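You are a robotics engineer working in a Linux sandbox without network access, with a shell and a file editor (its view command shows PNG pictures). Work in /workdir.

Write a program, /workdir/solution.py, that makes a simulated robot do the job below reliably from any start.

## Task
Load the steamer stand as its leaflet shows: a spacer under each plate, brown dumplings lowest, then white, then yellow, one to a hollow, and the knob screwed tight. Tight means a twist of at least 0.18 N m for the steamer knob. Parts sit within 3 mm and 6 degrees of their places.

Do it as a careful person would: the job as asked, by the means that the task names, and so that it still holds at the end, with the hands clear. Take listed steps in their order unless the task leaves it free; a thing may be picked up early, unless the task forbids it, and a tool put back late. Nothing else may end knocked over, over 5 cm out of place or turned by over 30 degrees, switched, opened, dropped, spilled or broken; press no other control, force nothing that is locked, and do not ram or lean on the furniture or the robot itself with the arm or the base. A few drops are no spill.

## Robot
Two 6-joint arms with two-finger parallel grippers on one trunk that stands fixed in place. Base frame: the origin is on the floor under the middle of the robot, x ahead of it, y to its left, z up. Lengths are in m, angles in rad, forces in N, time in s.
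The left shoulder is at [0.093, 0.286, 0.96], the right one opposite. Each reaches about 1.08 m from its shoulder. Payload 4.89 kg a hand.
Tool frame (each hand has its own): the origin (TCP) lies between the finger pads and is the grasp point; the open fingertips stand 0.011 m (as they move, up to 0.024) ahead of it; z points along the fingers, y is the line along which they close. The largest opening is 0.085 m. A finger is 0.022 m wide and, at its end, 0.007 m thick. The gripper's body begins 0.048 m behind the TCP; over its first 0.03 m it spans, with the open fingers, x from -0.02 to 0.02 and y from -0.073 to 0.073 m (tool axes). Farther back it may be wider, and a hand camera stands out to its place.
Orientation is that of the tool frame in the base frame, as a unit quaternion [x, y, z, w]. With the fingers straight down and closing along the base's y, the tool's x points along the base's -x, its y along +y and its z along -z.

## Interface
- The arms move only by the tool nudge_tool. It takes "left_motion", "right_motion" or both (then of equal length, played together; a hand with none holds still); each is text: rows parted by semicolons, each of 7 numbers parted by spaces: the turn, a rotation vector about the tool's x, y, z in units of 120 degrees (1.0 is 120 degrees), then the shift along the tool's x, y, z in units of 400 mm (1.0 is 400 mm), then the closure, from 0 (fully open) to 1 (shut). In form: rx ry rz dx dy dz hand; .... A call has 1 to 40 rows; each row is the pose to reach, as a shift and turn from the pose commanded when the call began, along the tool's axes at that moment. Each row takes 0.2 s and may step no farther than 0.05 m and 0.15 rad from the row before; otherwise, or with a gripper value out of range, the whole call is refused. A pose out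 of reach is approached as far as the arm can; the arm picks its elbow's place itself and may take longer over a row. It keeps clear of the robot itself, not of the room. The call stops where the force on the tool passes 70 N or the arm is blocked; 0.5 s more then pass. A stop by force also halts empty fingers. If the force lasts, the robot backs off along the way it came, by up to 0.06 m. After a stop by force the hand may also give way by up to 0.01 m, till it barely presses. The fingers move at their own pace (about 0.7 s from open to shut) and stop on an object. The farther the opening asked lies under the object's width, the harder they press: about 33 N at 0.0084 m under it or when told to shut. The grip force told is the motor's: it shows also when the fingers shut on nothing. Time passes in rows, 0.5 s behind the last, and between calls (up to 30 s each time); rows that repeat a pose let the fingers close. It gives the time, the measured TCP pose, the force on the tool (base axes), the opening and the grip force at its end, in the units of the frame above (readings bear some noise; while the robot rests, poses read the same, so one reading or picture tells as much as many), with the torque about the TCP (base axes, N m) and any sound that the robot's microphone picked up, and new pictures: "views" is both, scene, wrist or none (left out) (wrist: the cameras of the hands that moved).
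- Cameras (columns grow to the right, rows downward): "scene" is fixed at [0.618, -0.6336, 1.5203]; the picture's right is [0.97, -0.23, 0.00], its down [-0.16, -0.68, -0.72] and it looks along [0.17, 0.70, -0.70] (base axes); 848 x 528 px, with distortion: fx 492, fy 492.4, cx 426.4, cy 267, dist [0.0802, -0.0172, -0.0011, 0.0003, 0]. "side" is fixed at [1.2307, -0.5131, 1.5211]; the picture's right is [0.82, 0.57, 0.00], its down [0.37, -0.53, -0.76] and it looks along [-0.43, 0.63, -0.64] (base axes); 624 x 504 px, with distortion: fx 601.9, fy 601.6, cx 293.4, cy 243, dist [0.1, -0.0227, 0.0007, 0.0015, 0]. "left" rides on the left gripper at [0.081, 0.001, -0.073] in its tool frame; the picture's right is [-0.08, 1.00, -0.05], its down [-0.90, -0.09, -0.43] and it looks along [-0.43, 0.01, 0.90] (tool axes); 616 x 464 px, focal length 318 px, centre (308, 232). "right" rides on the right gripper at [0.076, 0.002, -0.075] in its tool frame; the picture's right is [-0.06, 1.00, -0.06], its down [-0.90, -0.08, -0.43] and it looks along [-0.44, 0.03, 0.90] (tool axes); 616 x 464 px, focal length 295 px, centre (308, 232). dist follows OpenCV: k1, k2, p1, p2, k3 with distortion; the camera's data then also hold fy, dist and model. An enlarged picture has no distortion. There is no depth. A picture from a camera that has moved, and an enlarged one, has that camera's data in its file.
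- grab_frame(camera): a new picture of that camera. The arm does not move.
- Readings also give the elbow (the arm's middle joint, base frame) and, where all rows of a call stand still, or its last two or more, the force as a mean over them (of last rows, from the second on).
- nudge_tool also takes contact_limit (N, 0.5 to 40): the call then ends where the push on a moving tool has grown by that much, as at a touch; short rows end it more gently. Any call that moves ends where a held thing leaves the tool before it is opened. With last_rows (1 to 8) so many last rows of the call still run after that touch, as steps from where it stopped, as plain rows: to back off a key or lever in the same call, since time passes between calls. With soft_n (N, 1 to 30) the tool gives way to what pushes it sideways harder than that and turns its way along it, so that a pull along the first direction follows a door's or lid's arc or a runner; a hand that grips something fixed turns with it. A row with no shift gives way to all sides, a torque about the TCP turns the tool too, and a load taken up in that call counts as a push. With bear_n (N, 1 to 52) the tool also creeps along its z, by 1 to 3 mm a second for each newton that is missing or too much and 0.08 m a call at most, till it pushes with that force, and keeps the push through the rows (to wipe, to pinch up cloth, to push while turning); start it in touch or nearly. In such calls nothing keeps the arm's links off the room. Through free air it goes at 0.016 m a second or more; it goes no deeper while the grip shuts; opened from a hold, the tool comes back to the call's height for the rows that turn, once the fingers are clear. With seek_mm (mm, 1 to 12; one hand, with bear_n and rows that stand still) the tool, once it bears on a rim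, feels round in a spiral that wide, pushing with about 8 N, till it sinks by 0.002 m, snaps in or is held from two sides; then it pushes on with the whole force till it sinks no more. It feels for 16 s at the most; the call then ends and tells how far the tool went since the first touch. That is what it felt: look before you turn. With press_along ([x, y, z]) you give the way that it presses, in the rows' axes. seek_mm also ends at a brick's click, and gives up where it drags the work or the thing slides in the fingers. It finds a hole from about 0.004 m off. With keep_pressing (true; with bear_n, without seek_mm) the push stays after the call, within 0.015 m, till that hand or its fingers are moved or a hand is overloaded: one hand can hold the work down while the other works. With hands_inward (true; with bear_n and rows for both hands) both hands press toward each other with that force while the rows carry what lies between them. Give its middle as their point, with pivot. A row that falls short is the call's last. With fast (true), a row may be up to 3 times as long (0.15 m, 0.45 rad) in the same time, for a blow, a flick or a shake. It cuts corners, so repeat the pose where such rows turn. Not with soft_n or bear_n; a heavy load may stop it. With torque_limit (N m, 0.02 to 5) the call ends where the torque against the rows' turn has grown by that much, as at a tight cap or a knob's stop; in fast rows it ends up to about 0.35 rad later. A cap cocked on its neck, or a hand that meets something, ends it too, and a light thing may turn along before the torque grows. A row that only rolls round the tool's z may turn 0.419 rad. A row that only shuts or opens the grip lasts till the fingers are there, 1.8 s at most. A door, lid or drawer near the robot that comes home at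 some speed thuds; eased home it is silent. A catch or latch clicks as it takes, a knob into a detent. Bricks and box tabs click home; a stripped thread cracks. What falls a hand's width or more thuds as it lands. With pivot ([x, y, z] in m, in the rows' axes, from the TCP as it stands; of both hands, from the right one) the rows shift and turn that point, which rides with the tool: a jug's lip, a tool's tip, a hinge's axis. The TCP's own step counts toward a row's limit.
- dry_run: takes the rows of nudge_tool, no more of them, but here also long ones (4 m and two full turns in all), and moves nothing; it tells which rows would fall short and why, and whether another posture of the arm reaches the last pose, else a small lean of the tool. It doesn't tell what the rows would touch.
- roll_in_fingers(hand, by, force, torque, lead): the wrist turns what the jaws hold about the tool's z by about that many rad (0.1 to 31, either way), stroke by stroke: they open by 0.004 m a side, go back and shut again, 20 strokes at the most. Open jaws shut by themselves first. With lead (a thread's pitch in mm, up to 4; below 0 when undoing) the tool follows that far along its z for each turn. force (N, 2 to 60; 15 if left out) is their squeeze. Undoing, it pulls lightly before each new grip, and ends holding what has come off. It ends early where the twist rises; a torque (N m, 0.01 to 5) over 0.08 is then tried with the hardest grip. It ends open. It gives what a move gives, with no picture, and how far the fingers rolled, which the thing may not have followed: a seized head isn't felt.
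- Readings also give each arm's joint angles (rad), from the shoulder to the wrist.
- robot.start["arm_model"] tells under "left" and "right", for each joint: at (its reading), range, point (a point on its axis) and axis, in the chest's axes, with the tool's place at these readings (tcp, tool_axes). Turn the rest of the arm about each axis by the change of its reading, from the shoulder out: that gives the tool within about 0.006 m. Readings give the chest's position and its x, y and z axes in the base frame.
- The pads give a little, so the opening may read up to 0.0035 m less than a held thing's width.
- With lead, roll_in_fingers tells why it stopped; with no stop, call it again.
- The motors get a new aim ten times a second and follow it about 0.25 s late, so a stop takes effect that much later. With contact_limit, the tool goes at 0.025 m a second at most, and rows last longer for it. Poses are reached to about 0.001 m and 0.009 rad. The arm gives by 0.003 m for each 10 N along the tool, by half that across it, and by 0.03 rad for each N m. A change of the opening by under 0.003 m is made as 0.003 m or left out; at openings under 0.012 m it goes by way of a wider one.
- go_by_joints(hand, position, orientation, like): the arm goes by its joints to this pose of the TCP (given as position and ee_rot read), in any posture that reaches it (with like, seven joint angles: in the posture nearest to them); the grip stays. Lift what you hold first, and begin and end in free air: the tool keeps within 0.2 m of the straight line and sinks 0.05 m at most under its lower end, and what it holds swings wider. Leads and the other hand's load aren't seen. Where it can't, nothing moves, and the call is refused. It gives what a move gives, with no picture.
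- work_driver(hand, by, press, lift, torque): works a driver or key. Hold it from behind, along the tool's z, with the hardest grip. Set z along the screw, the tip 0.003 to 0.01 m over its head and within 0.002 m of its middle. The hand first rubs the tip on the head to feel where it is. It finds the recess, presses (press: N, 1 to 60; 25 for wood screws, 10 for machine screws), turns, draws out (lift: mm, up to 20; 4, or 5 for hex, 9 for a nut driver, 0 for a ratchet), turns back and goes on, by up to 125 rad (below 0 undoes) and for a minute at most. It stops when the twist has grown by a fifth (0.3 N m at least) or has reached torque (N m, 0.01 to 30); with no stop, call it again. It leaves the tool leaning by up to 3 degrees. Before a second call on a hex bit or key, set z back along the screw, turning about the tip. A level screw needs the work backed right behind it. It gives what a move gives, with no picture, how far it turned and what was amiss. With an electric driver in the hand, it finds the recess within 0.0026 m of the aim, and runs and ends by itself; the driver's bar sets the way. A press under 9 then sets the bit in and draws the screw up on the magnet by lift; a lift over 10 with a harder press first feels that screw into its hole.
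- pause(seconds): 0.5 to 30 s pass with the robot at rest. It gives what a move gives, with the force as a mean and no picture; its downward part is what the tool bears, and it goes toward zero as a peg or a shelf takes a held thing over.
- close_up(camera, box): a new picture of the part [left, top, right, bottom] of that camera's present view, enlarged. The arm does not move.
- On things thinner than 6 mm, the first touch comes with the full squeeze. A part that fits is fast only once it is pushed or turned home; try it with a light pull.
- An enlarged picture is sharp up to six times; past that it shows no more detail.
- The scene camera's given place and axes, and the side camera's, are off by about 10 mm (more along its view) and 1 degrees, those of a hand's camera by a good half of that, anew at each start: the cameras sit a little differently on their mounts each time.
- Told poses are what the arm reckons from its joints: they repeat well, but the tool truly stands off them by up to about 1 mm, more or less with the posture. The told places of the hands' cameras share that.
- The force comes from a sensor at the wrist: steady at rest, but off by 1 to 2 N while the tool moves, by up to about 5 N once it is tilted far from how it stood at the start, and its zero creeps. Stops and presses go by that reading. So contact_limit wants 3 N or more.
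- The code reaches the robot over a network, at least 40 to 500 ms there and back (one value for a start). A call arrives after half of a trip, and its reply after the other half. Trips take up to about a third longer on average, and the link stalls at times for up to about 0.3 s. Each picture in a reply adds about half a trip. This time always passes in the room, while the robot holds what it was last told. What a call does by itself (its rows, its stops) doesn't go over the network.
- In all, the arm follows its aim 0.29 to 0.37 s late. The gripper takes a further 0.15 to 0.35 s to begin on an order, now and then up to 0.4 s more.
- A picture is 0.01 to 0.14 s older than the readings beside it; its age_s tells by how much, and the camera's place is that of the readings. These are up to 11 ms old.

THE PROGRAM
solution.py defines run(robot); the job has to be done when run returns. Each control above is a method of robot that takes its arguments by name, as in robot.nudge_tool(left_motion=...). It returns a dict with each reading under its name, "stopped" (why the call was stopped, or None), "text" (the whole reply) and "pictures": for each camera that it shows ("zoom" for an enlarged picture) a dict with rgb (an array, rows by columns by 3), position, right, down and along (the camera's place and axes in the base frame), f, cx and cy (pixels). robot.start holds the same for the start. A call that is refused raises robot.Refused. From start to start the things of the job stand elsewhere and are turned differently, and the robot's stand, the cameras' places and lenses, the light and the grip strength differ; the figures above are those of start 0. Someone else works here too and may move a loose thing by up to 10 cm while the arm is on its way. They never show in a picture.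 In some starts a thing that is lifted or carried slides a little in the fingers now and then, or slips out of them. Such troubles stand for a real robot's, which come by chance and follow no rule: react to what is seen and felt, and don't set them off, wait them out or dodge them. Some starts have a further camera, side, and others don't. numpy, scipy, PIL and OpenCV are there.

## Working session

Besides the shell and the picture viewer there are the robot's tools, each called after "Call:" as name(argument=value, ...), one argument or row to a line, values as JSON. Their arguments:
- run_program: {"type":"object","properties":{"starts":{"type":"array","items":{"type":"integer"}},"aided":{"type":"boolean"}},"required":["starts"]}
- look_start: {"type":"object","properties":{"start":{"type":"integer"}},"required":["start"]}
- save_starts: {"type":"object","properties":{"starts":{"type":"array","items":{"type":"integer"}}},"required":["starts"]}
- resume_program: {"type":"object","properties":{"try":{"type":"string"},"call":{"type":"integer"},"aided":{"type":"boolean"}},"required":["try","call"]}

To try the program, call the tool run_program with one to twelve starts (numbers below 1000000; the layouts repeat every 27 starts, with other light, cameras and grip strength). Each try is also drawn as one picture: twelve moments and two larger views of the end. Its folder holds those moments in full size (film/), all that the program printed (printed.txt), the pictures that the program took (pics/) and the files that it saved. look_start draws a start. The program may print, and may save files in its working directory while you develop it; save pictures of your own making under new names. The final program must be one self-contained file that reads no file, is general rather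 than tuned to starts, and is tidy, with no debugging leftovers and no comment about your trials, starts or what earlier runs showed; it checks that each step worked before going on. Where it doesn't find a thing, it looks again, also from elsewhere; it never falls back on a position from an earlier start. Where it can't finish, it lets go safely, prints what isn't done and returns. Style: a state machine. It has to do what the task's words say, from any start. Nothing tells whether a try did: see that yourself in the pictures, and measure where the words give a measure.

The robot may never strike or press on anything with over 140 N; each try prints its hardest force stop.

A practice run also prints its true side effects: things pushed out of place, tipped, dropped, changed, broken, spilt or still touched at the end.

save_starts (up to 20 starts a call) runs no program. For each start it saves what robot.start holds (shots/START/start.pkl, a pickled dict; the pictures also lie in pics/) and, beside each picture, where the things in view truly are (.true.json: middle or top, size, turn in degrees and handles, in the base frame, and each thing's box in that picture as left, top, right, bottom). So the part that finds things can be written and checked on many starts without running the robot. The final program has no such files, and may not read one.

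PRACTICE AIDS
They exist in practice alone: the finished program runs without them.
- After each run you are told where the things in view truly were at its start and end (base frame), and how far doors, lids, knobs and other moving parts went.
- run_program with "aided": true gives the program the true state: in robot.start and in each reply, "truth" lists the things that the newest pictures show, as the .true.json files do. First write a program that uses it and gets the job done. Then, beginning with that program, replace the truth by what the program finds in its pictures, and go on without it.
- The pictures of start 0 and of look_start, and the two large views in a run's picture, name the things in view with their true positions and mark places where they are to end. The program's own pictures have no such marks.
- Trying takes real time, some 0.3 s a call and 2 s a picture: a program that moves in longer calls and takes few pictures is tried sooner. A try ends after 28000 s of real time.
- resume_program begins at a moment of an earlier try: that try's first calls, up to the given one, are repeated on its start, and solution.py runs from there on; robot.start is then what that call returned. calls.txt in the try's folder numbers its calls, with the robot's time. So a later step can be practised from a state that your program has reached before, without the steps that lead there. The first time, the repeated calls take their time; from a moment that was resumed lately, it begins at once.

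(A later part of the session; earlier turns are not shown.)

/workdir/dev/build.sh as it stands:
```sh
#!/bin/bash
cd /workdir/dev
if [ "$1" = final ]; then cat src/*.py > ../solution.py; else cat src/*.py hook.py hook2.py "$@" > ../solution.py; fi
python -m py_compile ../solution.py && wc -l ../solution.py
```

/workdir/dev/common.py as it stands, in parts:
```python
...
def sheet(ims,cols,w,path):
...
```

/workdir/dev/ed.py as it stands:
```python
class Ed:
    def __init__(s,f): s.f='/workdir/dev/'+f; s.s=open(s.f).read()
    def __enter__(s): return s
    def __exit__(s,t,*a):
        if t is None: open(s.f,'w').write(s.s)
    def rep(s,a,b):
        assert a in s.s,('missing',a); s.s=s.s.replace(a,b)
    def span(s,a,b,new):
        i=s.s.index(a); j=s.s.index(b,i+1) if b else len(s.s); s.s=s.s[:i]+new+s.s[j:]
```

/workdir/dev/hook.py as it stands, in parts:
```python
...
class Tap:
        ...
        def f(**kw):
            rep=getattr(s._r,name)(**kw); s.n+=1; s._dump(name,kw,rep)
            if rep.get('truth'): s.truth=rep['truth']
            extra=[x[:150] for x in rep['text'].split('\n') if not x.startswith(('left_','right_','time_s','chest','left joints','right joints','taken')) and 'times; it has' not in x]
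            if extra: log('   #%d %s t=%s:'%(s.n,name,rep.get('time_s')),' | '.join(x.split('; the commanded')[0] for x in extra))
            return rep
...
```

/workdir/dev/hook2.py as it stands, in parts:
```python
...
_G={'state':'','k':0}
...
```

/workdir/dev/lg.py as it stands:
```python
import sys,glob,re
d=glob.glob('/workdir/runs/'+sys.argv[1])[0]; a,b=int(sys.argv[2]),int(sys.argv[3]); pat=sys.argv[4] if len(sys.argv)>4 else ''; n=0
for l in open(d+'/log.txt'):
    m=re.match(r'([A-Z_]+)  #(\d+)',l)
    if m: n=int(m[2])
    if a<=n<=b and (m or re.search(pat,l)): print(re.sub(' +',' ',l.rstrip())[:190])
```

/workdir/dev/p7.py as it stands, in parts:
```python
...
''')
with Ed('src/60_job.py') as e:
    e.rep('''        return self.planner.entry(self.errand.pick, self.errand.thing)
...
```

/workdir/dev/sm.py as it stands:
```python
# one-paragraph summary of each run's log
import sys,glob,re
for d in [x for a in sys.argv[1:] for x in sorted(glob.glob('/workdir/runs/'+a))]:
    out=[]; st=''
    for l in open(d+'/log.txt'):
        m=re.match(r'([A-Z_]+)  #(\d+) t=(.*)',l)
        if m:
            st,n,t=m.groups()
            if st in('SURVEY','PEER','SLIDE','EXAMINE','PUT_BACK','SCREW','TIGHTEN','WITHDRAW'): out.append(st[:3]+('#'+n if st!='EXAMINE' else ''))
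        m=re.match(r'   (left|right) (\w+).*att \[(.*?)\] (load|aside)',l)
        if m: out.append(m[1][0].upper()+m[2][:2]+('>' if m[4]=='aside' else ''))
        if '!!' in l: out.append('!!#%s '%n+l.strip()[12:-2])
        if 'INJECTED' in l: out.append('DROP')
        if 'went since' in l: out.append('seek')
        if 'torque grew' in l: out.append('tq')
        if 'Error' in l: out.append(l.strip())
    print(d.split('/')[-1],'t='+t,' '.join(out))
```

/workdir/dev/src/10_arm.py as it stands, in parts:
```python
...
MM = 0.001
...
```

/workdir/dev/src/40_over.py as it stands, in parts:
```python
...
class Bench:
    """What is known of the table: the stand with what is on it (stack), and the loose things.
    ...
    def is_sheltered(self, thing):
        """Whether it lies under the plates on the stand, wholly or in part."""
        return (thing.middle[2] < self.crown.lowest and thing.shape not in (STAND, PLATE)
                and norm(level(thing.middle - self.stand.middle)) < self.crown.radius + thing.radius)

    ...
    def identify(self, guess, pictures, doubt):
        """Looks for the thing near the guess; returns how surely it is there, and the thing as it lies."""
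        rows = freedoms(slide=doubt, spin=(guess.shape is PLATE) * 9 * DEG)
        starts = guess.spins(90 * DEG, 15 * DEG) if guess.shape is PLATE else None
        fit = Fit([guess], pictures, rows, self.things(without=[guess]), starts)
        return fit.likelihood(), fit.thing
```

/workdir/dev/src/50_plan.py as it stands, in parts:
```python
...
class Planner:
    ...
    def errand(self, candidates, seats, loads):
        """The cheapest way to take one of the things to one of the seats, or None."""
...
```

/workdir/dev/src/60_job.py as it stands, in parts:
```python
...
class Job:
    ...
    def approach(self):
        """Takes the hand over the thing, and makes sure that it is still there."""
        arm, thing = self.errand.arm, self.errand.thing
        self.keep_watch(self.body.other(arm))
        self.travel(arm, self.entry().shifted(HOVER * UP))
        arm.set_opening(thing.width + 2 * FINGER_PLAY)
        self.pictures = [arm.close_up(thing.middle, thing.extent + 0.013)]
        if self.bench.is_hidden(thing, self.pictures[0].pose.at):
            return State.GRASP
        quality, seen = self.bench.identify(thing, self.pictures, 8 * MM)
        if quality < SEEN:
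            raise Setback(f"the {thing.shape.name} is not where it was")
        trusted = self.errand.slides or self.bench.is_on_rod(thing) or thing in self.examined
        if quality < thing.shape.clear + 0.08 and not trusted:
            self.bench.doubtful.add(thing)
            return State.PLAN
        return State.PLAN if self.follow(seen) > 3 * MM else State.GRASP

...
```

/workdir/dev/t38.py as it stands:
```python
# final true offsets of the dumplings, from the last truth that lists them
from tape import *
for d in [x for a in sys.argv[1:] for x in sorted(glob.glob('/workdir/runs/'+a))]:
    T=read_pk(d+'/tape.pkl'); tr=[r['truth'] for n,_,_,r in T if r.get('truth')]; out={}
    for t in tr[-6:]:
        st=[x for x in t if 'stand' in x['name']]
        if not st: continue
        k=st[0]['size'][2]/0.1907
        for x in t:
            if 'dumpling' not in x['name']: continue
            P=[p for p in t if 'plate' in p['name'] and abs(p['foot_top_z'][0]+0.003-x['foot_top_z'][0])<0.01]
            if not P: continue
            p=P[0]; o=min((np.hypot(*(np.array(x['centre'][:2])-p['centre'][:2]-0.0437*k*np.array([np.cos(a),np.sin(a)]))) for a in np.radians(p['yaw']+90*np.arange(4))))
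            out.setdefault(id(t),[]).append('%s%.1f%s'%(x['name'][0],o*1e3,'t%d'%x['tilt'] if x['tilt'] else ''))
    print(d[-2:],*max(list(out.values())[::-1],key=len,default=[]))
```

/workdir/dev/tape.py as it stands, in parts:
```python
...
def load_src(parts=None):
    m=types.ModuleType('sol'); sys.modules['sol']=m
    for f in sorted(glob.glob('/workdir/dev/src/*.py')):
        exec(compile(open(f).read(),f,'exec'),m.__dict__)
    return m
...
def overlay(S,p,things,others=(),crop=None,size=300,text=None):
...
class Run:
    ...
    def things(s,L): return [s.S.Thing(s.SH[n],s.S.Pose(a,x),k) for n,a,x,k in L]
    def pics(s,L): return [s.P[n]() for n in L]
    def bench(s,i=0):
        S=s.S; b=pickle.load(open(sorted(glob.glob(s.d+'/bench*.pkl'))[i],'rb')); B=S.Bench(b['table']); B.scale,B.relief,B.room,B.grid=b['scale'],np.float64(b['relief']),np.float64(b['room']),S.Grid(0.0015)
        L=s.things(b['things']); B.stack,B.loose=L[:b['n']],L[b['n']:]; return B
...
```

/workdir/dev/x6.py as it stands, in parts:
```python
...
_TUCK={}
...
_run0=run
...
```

View /workdir/pics/a.png

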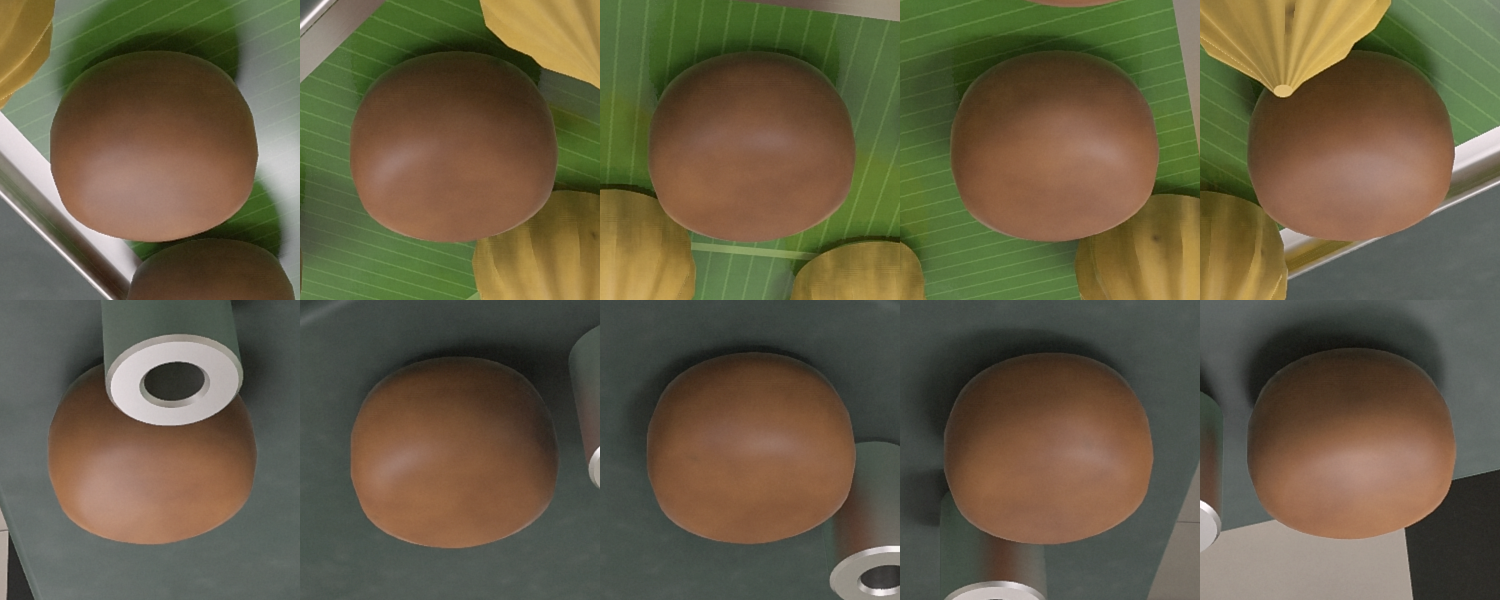

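```bash
cd /workdir/dev && python lg.py 040_start58 70 76 'att|stopp|fit|!!' | cut -c1-150; python lg.py 040_start58 655 666 'att|stopp|fit|!!' | cut -c1-150; grep -E 'knob \[|yellow dumpling \[' /workdir/runs/040_start58/log.txt | head -7 | cut -c1-120;  python lg.py 040_start57 570 592 'att|stopp|fit|!!' | cut -c1-150; python lg.py 040_start57 740 768 'att|stopp|fit|!!' | cut -c1-150
```

```text
PLAN #71 t=94.2
 right knob [ 1.019 -0.392 0.765] att [-10. 15. 0.] aside [ 0.68 -0.165 0.748] cpu 3.8
APPROACH #71 t=94.2
 fit31 knob q=0.75 at [ 1.0195 -0.3922 0.7652] moved [0.4 0.1 0. ] tilt 0.0
GRASP #75 t=110.4
 fit32 knob q=0.47 at [ 1.0195 -0.3922 0.7652] moved [0. 0. 0.] tilt 0.0
 fit33 knob q=0.18 at [ 1.0195 -0.3925 0.7652] moved [ 0.1 -0.3 0. ] tilt 0.0
 !! Setback('the knob is not between the fingers')
INSPECT #656 t=968.6
 fit281 yellow q=0.77 at [0.8111 0.0133 0.9006] moved [ 0.8 -1.8 0. ] tilt 0.0 truth: d=[ 0.1 0.3 -0.4] tilt=0
 fit282 yellow q=0.28 at [0.7706 0.0544 0.9006] moved [ 0.9 -0.9 0. ] tilt 0.0
 fit283 yellow q=0.13 at [0.7291 0.0146 0.9006] moved [-0.5 -0.2 0. ] tilt 0.0
 fit284 yellow q=0.19 at [ 0.7699 -0.0249 0.9006] moved [-0.3 0.5 0. ] tilt 0.0
PLAN #658 t=968.6
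 left yellow dumpling [0.811 0.013 0.901] att [-15. -0. 0.] load cpu 0.9
APPROACH #658 t=968.6
 fit285 yellow q=0.66 at [0.8126 0.0101 0.9006] moved [ 1.5 -3.3 0. ] tilt 0.0 truth: d=[ 1.6 -2.9 -0.4] tilt=0
PLAN #662 t=981.6
 left yellow dumpling [0.813 0.01 0.901] att [-15. -0. 0.] load cpu 1.5
APPROACH #662 t=981.6
 fit286 yellow q=0.64 at [0.811 0.0085 0.9006] moved [-1.6 -1.6 0. ] tilt 0.0 truth: d=[ 0. -4.5 -0.4] tilt=0
GRASP #665 t=986.2
 fit287 yellow q=0.53 at [0.813 0.0101 0.9006] moved [2. 1.6 0. ] tilt 0.0 truth: d=[ 2. -2.9 -0.4] tilt=0
 fit288 yellow q=0.40 at [0.811 0.0099 0.9006] moved [0. 1.4 0. ] tilt 0.0 truth: d=[ 0. -3.1 -0.4] tilt=0
 !! Setback('the yellow dumpling is not between the fingers')
   right knob [ 1.019 -0.392  0.765] att [-10.  15.   0.] aside [ 0.68  -0.165  0.748] cpu 3.8
   right knob [ 0.988 -0.345  0.765] att [-0. 15.  0.] aside [ 0.68  -0.165  0.748] cpu 4.1
   right knob [ 0.68  -0.165  0.765] att [-0. 15.  0.] aside [ 0.68  -0.165  0.748] cpu 0.0
   right yellow dumpling [ 0.807 -0.265  0.768] att [-0. -0.  0.] load cpu 2.1
   left yellow dumpling [0.811 0.013 0.901] att [-15.  -0.   0.] load cpu 0.9
   left yellow dumpling [0.813 0.01  0.901] att [-15.  -0.   0.] load cpu 1.5
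   right yellow dumpling [ 0.876 -0.167  0.768] att [15. -0.  0.] load cpu 1.5
PLAN #570 t=787.7
 right yellow dumpling [ 0.863 -0.418 0.76 ] att [-15. -0. 0.] load cpu 1.5
APPROACH #570 t=787.7
 fit245 yellow q=0.83 at [ 0.8634 -0.4185 0.7597] moved [ 0.4 -0.3 0. ] tilt 0.0
GRASP #573 t=794.9
 fit246 yellow q=0.87 at [ 0.8635 -0.4185 0.7597] moved [0. 0. 0.] tilt 0.0
 fit247 yellow q=0.93 at [ 0.8635 -0.4185 0.7597] moved [0.1 0. 0. ] tilt 0.0
 gap 32.5 squeeze 0.9 force [0.2, 1.2, 0.8] att [-14.9 22. -0.1]
LIFT #590 t=815.1
 fit248 yellow q=0.25 at [ 0.8643 -0.4187 0.7847] moved [-0.3 -0.4 -0. ] tilt 0.0
 fit249 yellow q=0.88 at [ 0.8618 -0.4175 0.7616] moved [ -2.8 0.7 -23.1] tilt 2.9
 !! Setback('the yellow dumpling is not in the fingers')
PLAN #747 t=1047.6
 right yellow dumpling [ 0.873 -0.481 0.76 ] att [-75. -0. 0.] load cpu 1.2
APPROACH #747 t=1047.6
 fit333 yellow q=0.67 at [ 0.8734 -0.4809 0.7597] moved [ 0.1 -0.1 0. ] tilt 0.0
GRASP #750 t=1056.6
 fit334 yellow q=0.75 at [ 0.8732 -0.4809 0.7597] moved [-0.2 0. 0. ] tilt 0.0
 fit335 yellow q=0.87 at [ 0.8731 -0.4808 0.7597] moved [-0.3 0.1 0. ] tilt 0.0
 gap 33.3 squeeze 2.1 force [0.4, 0.4, 2.2] att [-75. 0.1 0.3]
LIFT #763 t=1071.7
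 fit336 yellow q=0.90 at [ 0.8736 -0.481 0.7844] moved [-0. -0.1 -0.5] tilt 0.7
 fit337 yellow q=0.90 at [ 0.8743 -0.4829 0.7821] moved [ 0.6 -2.1 -2.8] tilt 1.8
CARRY #766 t=1073.6
 #767 nudge_tool t=1075.8: heard: thud | stopped in row 7 (right hand): the held thing left the tool
 fit338 yellow q=0.28 at [ 0.8732 -0.4785 0.9479] moved [0. 0.1 0.4] tilt 0.9
 fit339 yellow q=0.35 at [ 0.8743 -0.4833 0.9549] moved [ 1.1 -4.7 7.4] tilt 9.0
 !! Setback('the yellow dumpling is not in the fingers')
```

```bash
cd /workdir/dev && python - <<'E'
from ed import Ed
with Ed('src/60_job.py') as e:
    e.rep("self.bench.identify(thing, self.pictures, 8 * MM)","self.bench.identify(thing, self.pictures, MM if self.errand.slides else 8 * MM)")
with Ed('x6.py') as e:
    e.span("    k=int(",None,"    _TUCK.update({4:(0.06,100,0),10:(0.066,170,0),15:(0.064,60,80),17:(0.062,-130,0)}); _run0(robot)\n")
    e.s+='''def _ad(self,L,f=Bench.add_doubtful): f(self,[x for x in L if _G['state']!='survey' or not self.is_sheltered(x[1])])
Bench.add_doubtful=_ad
'''
E
./build.sh x6.py
```

```text
2279 ../solution.py
```

Call:
run_program(
  starts=[59,60,61,62],
  aided=true,
)

```text
start 59: the program ran to its end; ended at 2317 s after 1055 calls; force stops 0; side effects: ds rice2 on the floor; picture: runs/041_start59/film.png
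truly, at the start (base frame, m): steamer stand middle [0.82, 0.221, 0.822], turned -104.0 degrees; spacer tube middle [0.729, 0.195, 0.745], turned 73.0 degrees; steamer plate middle [0.683, 0.423, 0.748], turned -44.0 degrees; jaggery dumpling middle [0.935, -0.115, 0.748], turned -40.0 degrees; jaggery dumpling middle [0.882, 0.014, 0.748], turned 127.0 degrees; jaggery dumpling middle [0.923, -0.04, 0.748], turned -74.0 degrees; jaggery dumpling middle [0.879, -0.13, 0.748], turned -6.0 degrees; spacer tube middle [0.924, -0.194, 0.745], turned 4.0 degrees; steamer plate middle [0.652, 0.704, 0.748], turned -68.0 degrees; rice dumpling middle [0.827, 0.035, 0.753], turned 172.0 degrees; rice dumpling middle [0.832, -0.026, 0.753], turned -35.0 degrees; rice dumpling middle [0.813, -0.073, 0.753], turned 58.0 degrees; rice dumpling middle [0.808, -0.153, 0.753], turned 103.0 degrees; spacer tube middle [0.679, 0.289, 0.745], turned 179.0 degrees; steamer plate middle [0.966, 0.576, 0.748], turned -83.0 degrees; saffron dumpling middle [0.873, 0.071, 0.755], turned 161.0 degrees
truly, at the end (base frame, m): steamer stand middle [0.664, 0.121, 0.822], turned -119.0 degrees; spacer tube middle [0.729, 0.195, 0.745], turned 73.0 degrees; steamer plate middle [0.664, 0.122, 0.781], turned -75.0 degrees; jaggery dumpling middle [0.704, 0.132, 0.78], turned 125.0 degrees; jaggery dumpling middle [0.625, 0.11, 0.78], turned 125.0 degrees; jaggery dumpling middle [0.674, 0.083, 0.78], turned -31.0 degrees; jaggery dumpling middle [0.654, 0.161, 0.78], turned -136.0 degrees; spacer tube middle [0.664, 0.122, 0.806], turned 18.0 degrees; steamer plate middle [0.664, 0.121, 0.831], turned -165.0 degrees; rice dumpling middle [0.703, 0.132, 0.835], turned 156.0 degrees; rice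 dumpling middle [0.625, 0.111, 0.835], turned -19.0 degrees; rice dumpling middle [0.237, 0.616, 0.008], turned -85.0 degrees; rice dumpling middle [0.653, 0.16, 0.835], turned 163.0 degrees; spacer tube middle [0.664, 0.121, 0.756], turned 164.0 degrees; steamer plate middle [0.966, 0.576, 0.748], turned -83.0 degrees; saffron dumpling middle [0.873, 0.071, 0.755], turned 161.0 degrees
carry: tucked
carry: tucked
plan: no loose white dumpling is seen
plan: no loose white dumpling is seen
plan: no loose white dumpling is seen
plan: no loose white dumpling is seen
plan: no loose white dumpling is seen
plan: no loose white dumpling is seen
Not done: the knob is not tight; still to load: white dumpling, spacer, plate, yellow dumpling, yellow dumpling, yellow dumpling, yellow dumpling, knob.

start 60: the program ran to its end; ended at 1985 s after 1221 calls; force stops 0; side effects: none; picture: runs/041_start60/film.png
truly, at the start (base frame, m): steamer stand middle [0.812, 0.061, 0.837], turned -8.0 degrees; spacer tube middle [0.641, -0.221, 0.751], turned -73.0 degrees; steamer plate middle [0.712, 0.226, 0.754], turned -47.0 degrees; jaggery dumpling middle [0.805, -0.142, 0.754], turned -172.0 degrees; jaggery dumpling middle [0.8, -0.198, 0.754], turned 21.0 degrees; jaggery dumpling middle [0.851, -0.241, 0.754], turned -11.0 degrees; jaggery dumpling middle [0.86, -0.136, 0.754], turned -59.0 degrees; spacer tube middle [0.619, -0.119, 0.751], turned -133.0 degrees; steamer plate middle [0.663, 0.421, 0.754], turned -50.0 degrees; rice dumpling middle [0.801, -0.248, 0.759], turned 155.0 degrees; rice dumpling middle [0.927, -0.191, 0.759], turned -49.0 degrees; rice dumpling middle [0.879, -0.185, 0.759], turned 15.0 degrees; rice dumpling middle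 [0.874, -0.317, 0.759], turned 153.0 degrees; spacer tube middle [0.682, -0.03, 0.751], turned 44.0 degrees; steamer plate middle [0.871, 0.32, 0.754], turned -45.0 degrees; saffron dumpling middle [0.929, -0.133, 0.761], turned -75.0 degrees
truly, at the end (base frame, m): steamer stand middle [0.756, 0.045, 0.837], turned -54.0 degrees; spacer tube middle [0.756, 0.045, 0.764], turned -117.0 degrees; steamer plate middle [0.756, 0.046, 0.848], turned -131.0 degrees; jaggery dumpling middle [0.789, 0.014, 0.791], turned 26.0 degrees; jaggery dumpling middle [0.786, 0.078, 0.791], turned -125.0 degrees; jaggery dumpling middle [0.722, 0.075, 0.791], turned -6.0 degrees; jaggery dumpling middle [0.727, 0.01, 0.791], turned -131.0 degrees; spacer tube middle [0.756, 0.045, 0.82], turned -178.0 degrees; steamer plate middle [0.756, 0.045, 0.792], turned -131.0 degrees; rice dumpling middle [0.79, 0.016, 0.851], turned 159.0 degrees; rice dumpling middle [0.723, 0.075, 0.851], turned -74.0 degrees; rice dumpling middle [0.786, 0.08, 0.851], turned 18.0 degrees; rice dumpling middle [0.726, 0.011, 0.851], turned 48.0 degrees; spacer tube middle [0.756, 0.046, 0.876], turned -9.0 degrees; steamer plate middle [0.756, 0.046, 0.904], turned -138.0 degrees; saffron dumpling middle [0.724, 0.015, 0.91], turned -154.0 degrees
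carry: tucked
carry: tucked
carry: no tuck place
carry: no tuck place
Done: the stand is loaded and the knob is tight.

start 61: the program ran to its end; ended at 1860 s after 1204 calls; force stops 0; side effects: none; picture: runs/041_start61/film.png
truly, at the start (base frame, m): steamer stand middle [0.961, 0.091, 0.831], turned -47.0 degrees; spacer tube middle [0.611, -0.089, 0.751], turned 47.0 degrees; steamer plate middle [0.744, 0.241, 0.754], turned -40.0 degrees; jaggery dumpling middle [0.878, -0.236, 0.754], turned -32.0 degrees; jaggery dumpling middle [0.754, -0.144, 0.754], turned 70.0 degrees; jaggery dumpling middle [0.832, -0.199, 0.754], turned -62.0 degrees; jaggery dumpling middle [0.741, -0.255, 0.754], turned -141.0 degrees; spacer tube middle [0.829, 0.073, 0.751], turned 173.0 degrees; steamer plate middle [0.723, 0.454, 0.754], turned -59.0 degrees; rice dumpling middle [0.877, -0.104, 0.758], turned 63.0 degrees; rice dumpling middle [0.808, -0.146, 0.758], turned -125.0 degrees; rice dumpling middle [0.832, -0.076, 0.758], turned 24.0 degrees; rice dumpling middle [0.87, -0.293, 0.758], turned -9.0 degrees; spacer tube middle [0.626, -0.186, 0.751], turned 95.0 degrees; steamer plate middle [0.915, 0.365, 0.754], turned -65.0 degrees; saffron dumpling middle [0.773, -0.07, 0.761], turned 37.0 degrees
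truly, at the end (base frame, m): steamer stand middle [0.696, 0.045, 0.831], turned -62.0 degrees; steamer plate middle [0.696, 0.044, 0.84], turned -89.0 degrees; jaggery dumpling middle [0.695, 0.003, 0.787], turned 15.0 degrees; jaggery dumpling middle [0.738, 0.044, 0.787], turned -46.0 degrees; jaggery dumpling middle [0.655, 0.044, 0.787], turned 0.0 degrees; jaggery dumpling middle [0.695, 0.086, 0.787], turned -81.0 degrees; spacer tube middle [0.696, 0.045, 0.867], turned -111.0 degrees; steamer plate middle [0.696, 0.044, 0.788], turned -90.0 degrees; rice dumpling middle [0.695, 0.087, 0.844], turned -177.0 degrees; rice dumpling middle [0.739, 0.044, 0.844], turned -124.0 degrees; rice dumpling middle [0.697, 0.002, 0.844], turned 55.0 degrees; rice dumpling middle [0.654, 0.043, 0.844], turned 22.0 degrees; steamer plate middle [0.696, 0.045, 0.893], turned -89.0 degrees; saffron dumpling middle [0.696, 0.087, 0.898], turned -8.0 degrees; saffron dumpling middle [0.697, 0.002, 0.898], turned 115.0 degrees; saffron dumpling middle [0.655, 0.044, 0.898], turned 60.0 degrees
carry: tucked
plan: no arm can take a brown dumpling
carry: tucked
plan: no loose yellow dumpling is seen
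carry: tucked
Done: the stand is loaded and the knob is tight.

start 62: the program ran to its end; ended at 1587 s after 1045 calls; force stops 0; side effects: none; picture: runs/041_start62/film.png
truly, at the start (base frame, m): steamer stand middle [0.941, 0.045, 0.846], turned 121.0 degrees; spacer tube middle [0.682, -0.377, 0.761], turned 119.0 degrees; steamer plate middle [0.715, 0.032, 0.764], turned -141.0 degrees; jaggery dumpling middle [0.928, -0.132, 0.763], turned 69.0 degrees; jaggery dumpling middle [0.827, -0.24, 0.763], turned -157.0 degrees; jaggery dumpling middle [0.849, -0.287, 0.763], turned -163.0 degrees; jaggery dumpling middle [0.877, -0.328, 0.763], turned -90.0 degrees; spacer tube middle [0.7, -0.222, 0.761], turned 17.0 degrees; steamer plate middle [0.694, 0.351, 0.764], turned -42.0 degrees; rice dumpling middle [0.875, -0.157, 0.768], turned -92.0 degrees; rice dumpling middle [0.88, -0.233, 0.768], turned -33.0 degrees; rice dumpling middle [0.927, -0.274, 0.768], turned -61.0 degrees; rice dumpling middle [0.949, -0.329, 0.768], turned 31.0 degrees; spacer tube middle [0.833, -0.419, 0.761], turned 151.0 degrees; steamer plate middle [0.874, 0.298, 0.764], turned -61.0 degrees; saffron dumpling middle [0.802, -0.173, 0.771], turned -77.0 degrees
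truly, at the end (base frame, m): steamer stand middle [0.891, -0.51, 0.846], turned 91.0 degrees; spacer tube middle [0.891, -0.51, 0.773], turned 118.0 degrees; steamer plate middle [0.891, -0.51, 0.801], turned 180.0 degrees; jaggery dumpling middle [0.936, -0.509, 0.8], turned -96.0 degrees; jaggery dumpling middle [0.892, -0.465, 0.8], turned -172.0 degrees; jaggery dumpling middle [0.891, -0.555, 0.8], turned 138.0 degrees; jaggery dumpling middle [0.846, -0.51, 0.8], turned -120.0 degrees; spacer tube middle [0.891, -0.51, 0.828], turned -11.0 degrees; steamer plate middle [0.891, -0.51, 0.856], turned -91.0 degrees; rice dumpling middle [0.891, -0.466, 0.86], turned -27.0 degrees; rice dumpling middle [0.847, -0.51, 0.86], turned -48.0 degrees; rice dumpling middle [0.936, -0.51, 0.86], turned -62.0 degrees; rice dumpling middle [0.89, -0.555, 0.86], turned -15.0 degrees; spacer tube middle [0.891, -0.511, 0.884], turned -175.0 degrees; steamer plate middle [0.891, -0.51, 0.912], turned -91.0 degrees; saffron dumpling middle [0.892, -0.553, 0.918], turned -142.0 degrees
carry: the plate is not in the fingers
carry: tucked
carry: no tuck place
carry: no tuck place
Done: the stand is loaded and the knob is tight.
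```

```bash
cd /workdir/dev && python sm.py '041*' | cut -c1-700; python t38.py '041*'; for s in 59 60 61 62; do echo == $s; grep -h 'INJECTED\|scrutin\|^PEER\|!!' /workdir/runs/041_start$s/log.txt | cut -c1-110 | head -14; done
```

```text
041_start59 t=2307.3 Lst> Lsp Lpl Lpl PEE#116 Lbr Rbr DROP SUR#183 EXA EXA PEE#248 EXA Rbr Lbr Rbr Rsp Lpl Lwh Rwh DROP SUR#480 EXA EXA PEE#544 EXA EXA Rwh Rwh !!#637 no loose white dumpling is seen SUR#639 EXA PEE#693 !!#708 no loose white dumpling is seen SUR#708 EXA EXA PEE#773 EXA !!#796 no loose white dumpling is seen SUR#796 EXA PEE#850 EXA EXA !!#882 no loose white dumpling is seen SUR#882 EXA PEE#936 EXA EXA !!#966 no loose white dumpling is seen SUR#966 EXA EXA PEE#1031 EXA !!#1054 no loose white dumpling is seen WIT#1054
041_start60 t=1974.7 Lst> Rsp Lpl Rbr Rbr DROP SUR#213 EXA Rbr Rbr Lbr Rsp Lpl Rwh Rwh DROP SUR#486 EXA Rwh Rwh Lwh> Lwh> EXA Lwh> Lwh> EXA Lwh Rsp Lpl Rye PUT#815 SUR#823 EXA Rye Lye SLI#931 Rye Rye Rye EXA Rye PUT#1004 SUR#1012 EXA Rye Rye SLI#1122 Rye Lye SLI#1174 Rkn SCR#1198 TIG#1203 Rkn WIT#1220
041_start61 t=1853.6 Lst> Rsp Lpl Rbr Rbr DROP SUR#205 EXA EXA Rbr Rbr !!#330 no arm can take a brown dumpling SUR#332 EXA EXA PEE#397 EXA Lbr Rsp Lpl Rwh Rwh Rwh Rwh Lsp Lpl Rye DROP SUR#713 PEE#767 EXA Rye Rye Rye !!#879 no loose yellow dumpling is seen SUR#881 EXA Lye> Lye> EXA Lye DROP SUR#1005 EXA Rye> Rye> EXA Rye> Rye> EXA Rye Rkn SCR#1186 TIG#1190 tq tq Rkn WIT#1203
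041_start62 t=1582.5 Rst> Rsp Rpl Rbr Rbr Rbr Rbr Rsp Rpl !!#270 the plate is not in the fingers SUR#275 EXA Rpl Rwh Rwh DROP SUR#410 EXA Rwh Rwh Rwh> Rwh> EXA Rwh> Rwh> EXA Rwh Rsp Lpl> Rpl Rye PUT#712 SUR#720 EXA Rye Rye Rye Rye Rye EXA Rye PUT#899 SUR#907 EXA Rye Rye SLI#1004 Rkn SCR#1027 TIG#1031 tq tq Rkn WIT#1044
59 j1.3 j1.6 j0.5 j0.5 r0.7 r0.5 r0.7 s475.4
60 j1.7 j1.1 j0.4 j1.1 r0.4 r1.2 r0.4 r1.0 s1.7
61 j1.4 j0.1 j0.9 j1.0 r1.1 r1.3 r0.3 r0.3 s0.7
62 j1.0 j1.0 j0.3 j0.3 r1.0 r1.0 r0.8 r0.4 s2.4
== 59
PEER  #116 t=205.8
  INJECTED TUCK 0.06 130.0 0
  scrutinised yellow dumpling q0.86 5 pics tilt 0 
  scrutinised brown dumpling q0.77 5 pics tilt 0 truth: d=[ 0.9  0.  -0.1] tilt=0
PEER  #248 t=504.3
  scrutinised brown dumpling q0.92 5 pics tilt 0 truth: d=[ 0.1 -0.6  0.2] tilt=0
  INJECTED TUCK 0.066 170.0 0
  scrutinised white dumpling q0.28 5 pics tilt 0 
  scrutinised white dumpling q0.40 5 pics tilt 79 
PEER  #544 t=1113.0
  scrutinised white dumpling q0.18 4 pics tilt 0 
  scrutinised white dumpling q0.28 4 pics tilt 0 
  !! Setback('no loose white dumpling is seen')
  scrutinised white dumpling q0.42 5 pics tilt 0 
== 60
  INJECTED TUCK 0.06 140.0 0
  scrutinised brown dumpling q0.90 5 pics tilt 0 truth: d=[-0.5  0.1  0.4] tilt=0
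  INJECTED TUCK 0.066 490.00000000000006 0
  scrutinised white dumpling q0.93 5 pics tilt 153 truth: d=[-0.1  0.2  0.4] tilt=157
  scrutinised white dumpling q0.90 5 pics tilt 73 truth: d=[-0.4  0.  -0.2] tilt=70
  scrutinised white dumpling q1.00 5 pics tilt 0 truth: d=[0.1 0.2 0.1] tilt=0
  scrutinised yellow dumpling q0.91 5 pics tilt 0 
  scrutinised yellow dumpling q0.90 5 pics tilt 0 truth: d=[-0.1  0.2  0.5] tilt=0
  scrutinised yellow dumpling q0.90 5 pics tilt 0 truth: d=[0.3 0.1 0.5] tilt=0
== 61
  INJECTED TUCK 0.06 119.99999999999999 0
  scrutinised brown dumpling q0.42 2 pics tilt 0 
  scrutinised brown dumpling q0.49 3 pics tilt 49 
  !! Setback('no arm can take a brown dumpling')
  scrutinised brown dumpling q0.44 2 pics tilt 0 
  scrutinised brown dumpling q0.42 3 pics tilt 0 
PEER  #397 t=528.2
  scrutinised brown dumpling q0.66 4 pics tilt 18 truth: d=[-0.6  0.8 -0. ] tilt=16
  INJECTED TUCK 0.064 119.99999999999999 80
PEER  #767 t=1032.9
  scrutinised yellow dumpling q0.33 4 pics tilt 76 
  !! Setback('no loose yellow dumpling is seen')
  scrutinised yellow dumpling q0.88 5 pics tilt 107 
  scrutinised yellow dumpling q0.86 5 pics tilt 0 
== 62
  !! Setback('the plate is not in the fingers')
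  scrutinised plate q0.61 5 pics tilt 0 truth: d=[-0.4  0.   0.7] tilt=0
  INJECTED TUCK 0.066 210.0 0
  scrutinised white dumpling q0.90 5 pics tilt 111 truth: d=[ 0.7 -0.1  0.8] tilt=117
  scrutinised white dumpling q0.89 5 pics tilt 60 truth: d=[0.3 0.7 0.8] tilt=70
  scrutinised white dumpling q1.00 5 pics tilt 0 truth: d=[ 0.6 -0.   0.8] tilt=0
  scrutinised yellow dumpling q0.91 5 pics tilt 0 
  scrutinised yellow dumpling q0.86 5 pics tilt 0 
  scrutinised yellow dumpling q0.87 5 pics tilt 0 
```

```bash
cd /workdir/dev && python lg.py 041_start59 0 10 'fit' | cut -c1-130 | tail -22; grep -E -A1 '^PEER' /workdir/runs/041_start59/log.txt | head -2;  python lg.py 041_start59 116 135 'att' | head -5; cat > t49.py <<'E'
from tape import *
S=load_src(); R=Run(S,sys.argv[1]); ims=[]; G={}
for f in R.fits.values():
    if f['state']==sys.argv[2] and f['things'][0][0].startswith(sys.argv[3]) and f['pics']: G.setdefault(tuple(f['pics']),[]).append(f)
for k,L in list(G.items())[:int(sys.argv[4])]:
    f=max(L,key=lambda f:f['q']); row=[overlay(S,p,R.things(f['out']),R.things(f['others']),crop=1.8,text='%d q%.2f'%(f['k'],f['q'])) for p in R.pics(k)][:5]
    ims+=row+[row[0]*0]*(5-len(row))
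sheet(ims,5,260,'/workdir/pics/a.png')
E
python t49.py 041_start61 examine '' 6
```

```text
 fit27 spacer q=0.69 at [ 0.9238 -0.1944 0.7451] moved [ 1.3 -0.4 0. ] tilt 0.0 truth: d=[-0.2 -0.4 0.1] tilt=0
 fit28 knob q=0.52 at [0.8608 0.1312 0.7511] moved [-0.2 -0.3 0. ] tilt 0.0
 fit29 brown q=0.43 at [ 0.9373 -0.1125 0.7483] moved [-1.7 0.5 0.4] tilt 139.8 truth: d=[2.3 2.5 0.3] tilt=0
 fit30 brown q=0.41 at [ 0.9374 -0.1122 0.7488] moved [-0. -0. 0.1] tilt 39.8 truth: d=[2.4 2.8 0.8] tilt=0
 fit31 brown q=0.46 at [0.6606 0.6676 0.7411] moved [ 0.6 8.1 -3.2] tilt 53.7
 fit32 brown q=0.46 at [0.6603 0.668 0.7405] moved [-0.3 0.3 -0.5] tilt 49.8
 fit33 brown q=0.64 at [0.9768 0.5415 0.7385] moved [12.3 12.5 -5.8] tilt 59.7
 fit34 brown q=0.69 at [0.9773 0.5411 0.738 ] moved [ 0.5 -0.5 -0.4] tilt 60.7
 fit35 brown q=0.64 at [0.6481 0.4503 0.7411] moved [-1.4 3.8 -3.1] tilt 42.9
 fit36 brown q=0.57 at [0.6483 0.4521 0.7414] moved [0.3 1.8 0.3] tilt 39.8
 fit37 brown q=0.53 at [1.0091 0.5863 0.7425] moved [10.1 12.3 -1.7] tilt 54.5
 fit38 brown q=0.54 at [1.0091 0.5864 0.7425] moved [-0. 0.1 -0. ] tilt 52.5
 fit39 brown q=0.43 at [0.7769 0.1949 0.7369] moved [ -3.1 -7.1 -15.4] tilt 77.3
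 fit40 brown q=0.52 at [0.7762 0.1965 0.7354] moved [-0.6 1.5 -1.5] tilt 75.5
 fit41 brown q=0.34 at [0.869 0.2178 0.7418] moved [ 11. -3.7 -10.4] tilt 58.8
 fit42 brown q=0.35 at [0.8693 0.2177 0.7411] moved [ 0.4 -0.1 -0.7] tilt 60.3
 fit43 brown q=0.40 at [0.8208 0.1714 0.7431] moved [ 9.3 -6.6 -9.2] tilt 106.0
 fit44 brown q=0.37 at [0.8205 0.1707 0.7432] moved [-0.2 -0.1 -0. ] tilt 73.3
 fit45 brown q=0.33 at [0.859 0.2504 0.7455] moved [ 7. 6.4 -6.8] tilt 62.6
 fit46 brown q=0.33 at [0.8588 0.2503 0.7455] moved [-0.2 -0.1 0. ] tilt 60.4
 fit47 brown q=0.40 at [0.8565 0.1875 0.7405] moved [ 12. -5.5 -11.8] tilt 63.8
 fit48 brown q=0.38 at [0.8563 0.1876 0.7406] moved [-0.2 0.2 0.1] tilt 60.7
PEER  #116 t=205.8
  fit82 brown  q=0.44 at [0.7092 0.1099 0.7464] moved [ -3.5 -11.4  -1.9] tilt 24.4 
PLAN #116 t=205.8
 left plate [0.665 0.121 0.781] att [16. 38. 0.] load cpu 0.0
PEER #116 t=205.8
PLAN #130 t=237.5
 left brown dumpling [0.882 0.013 0.748] att [-30. 8. 0.] load cpu 1.9
```

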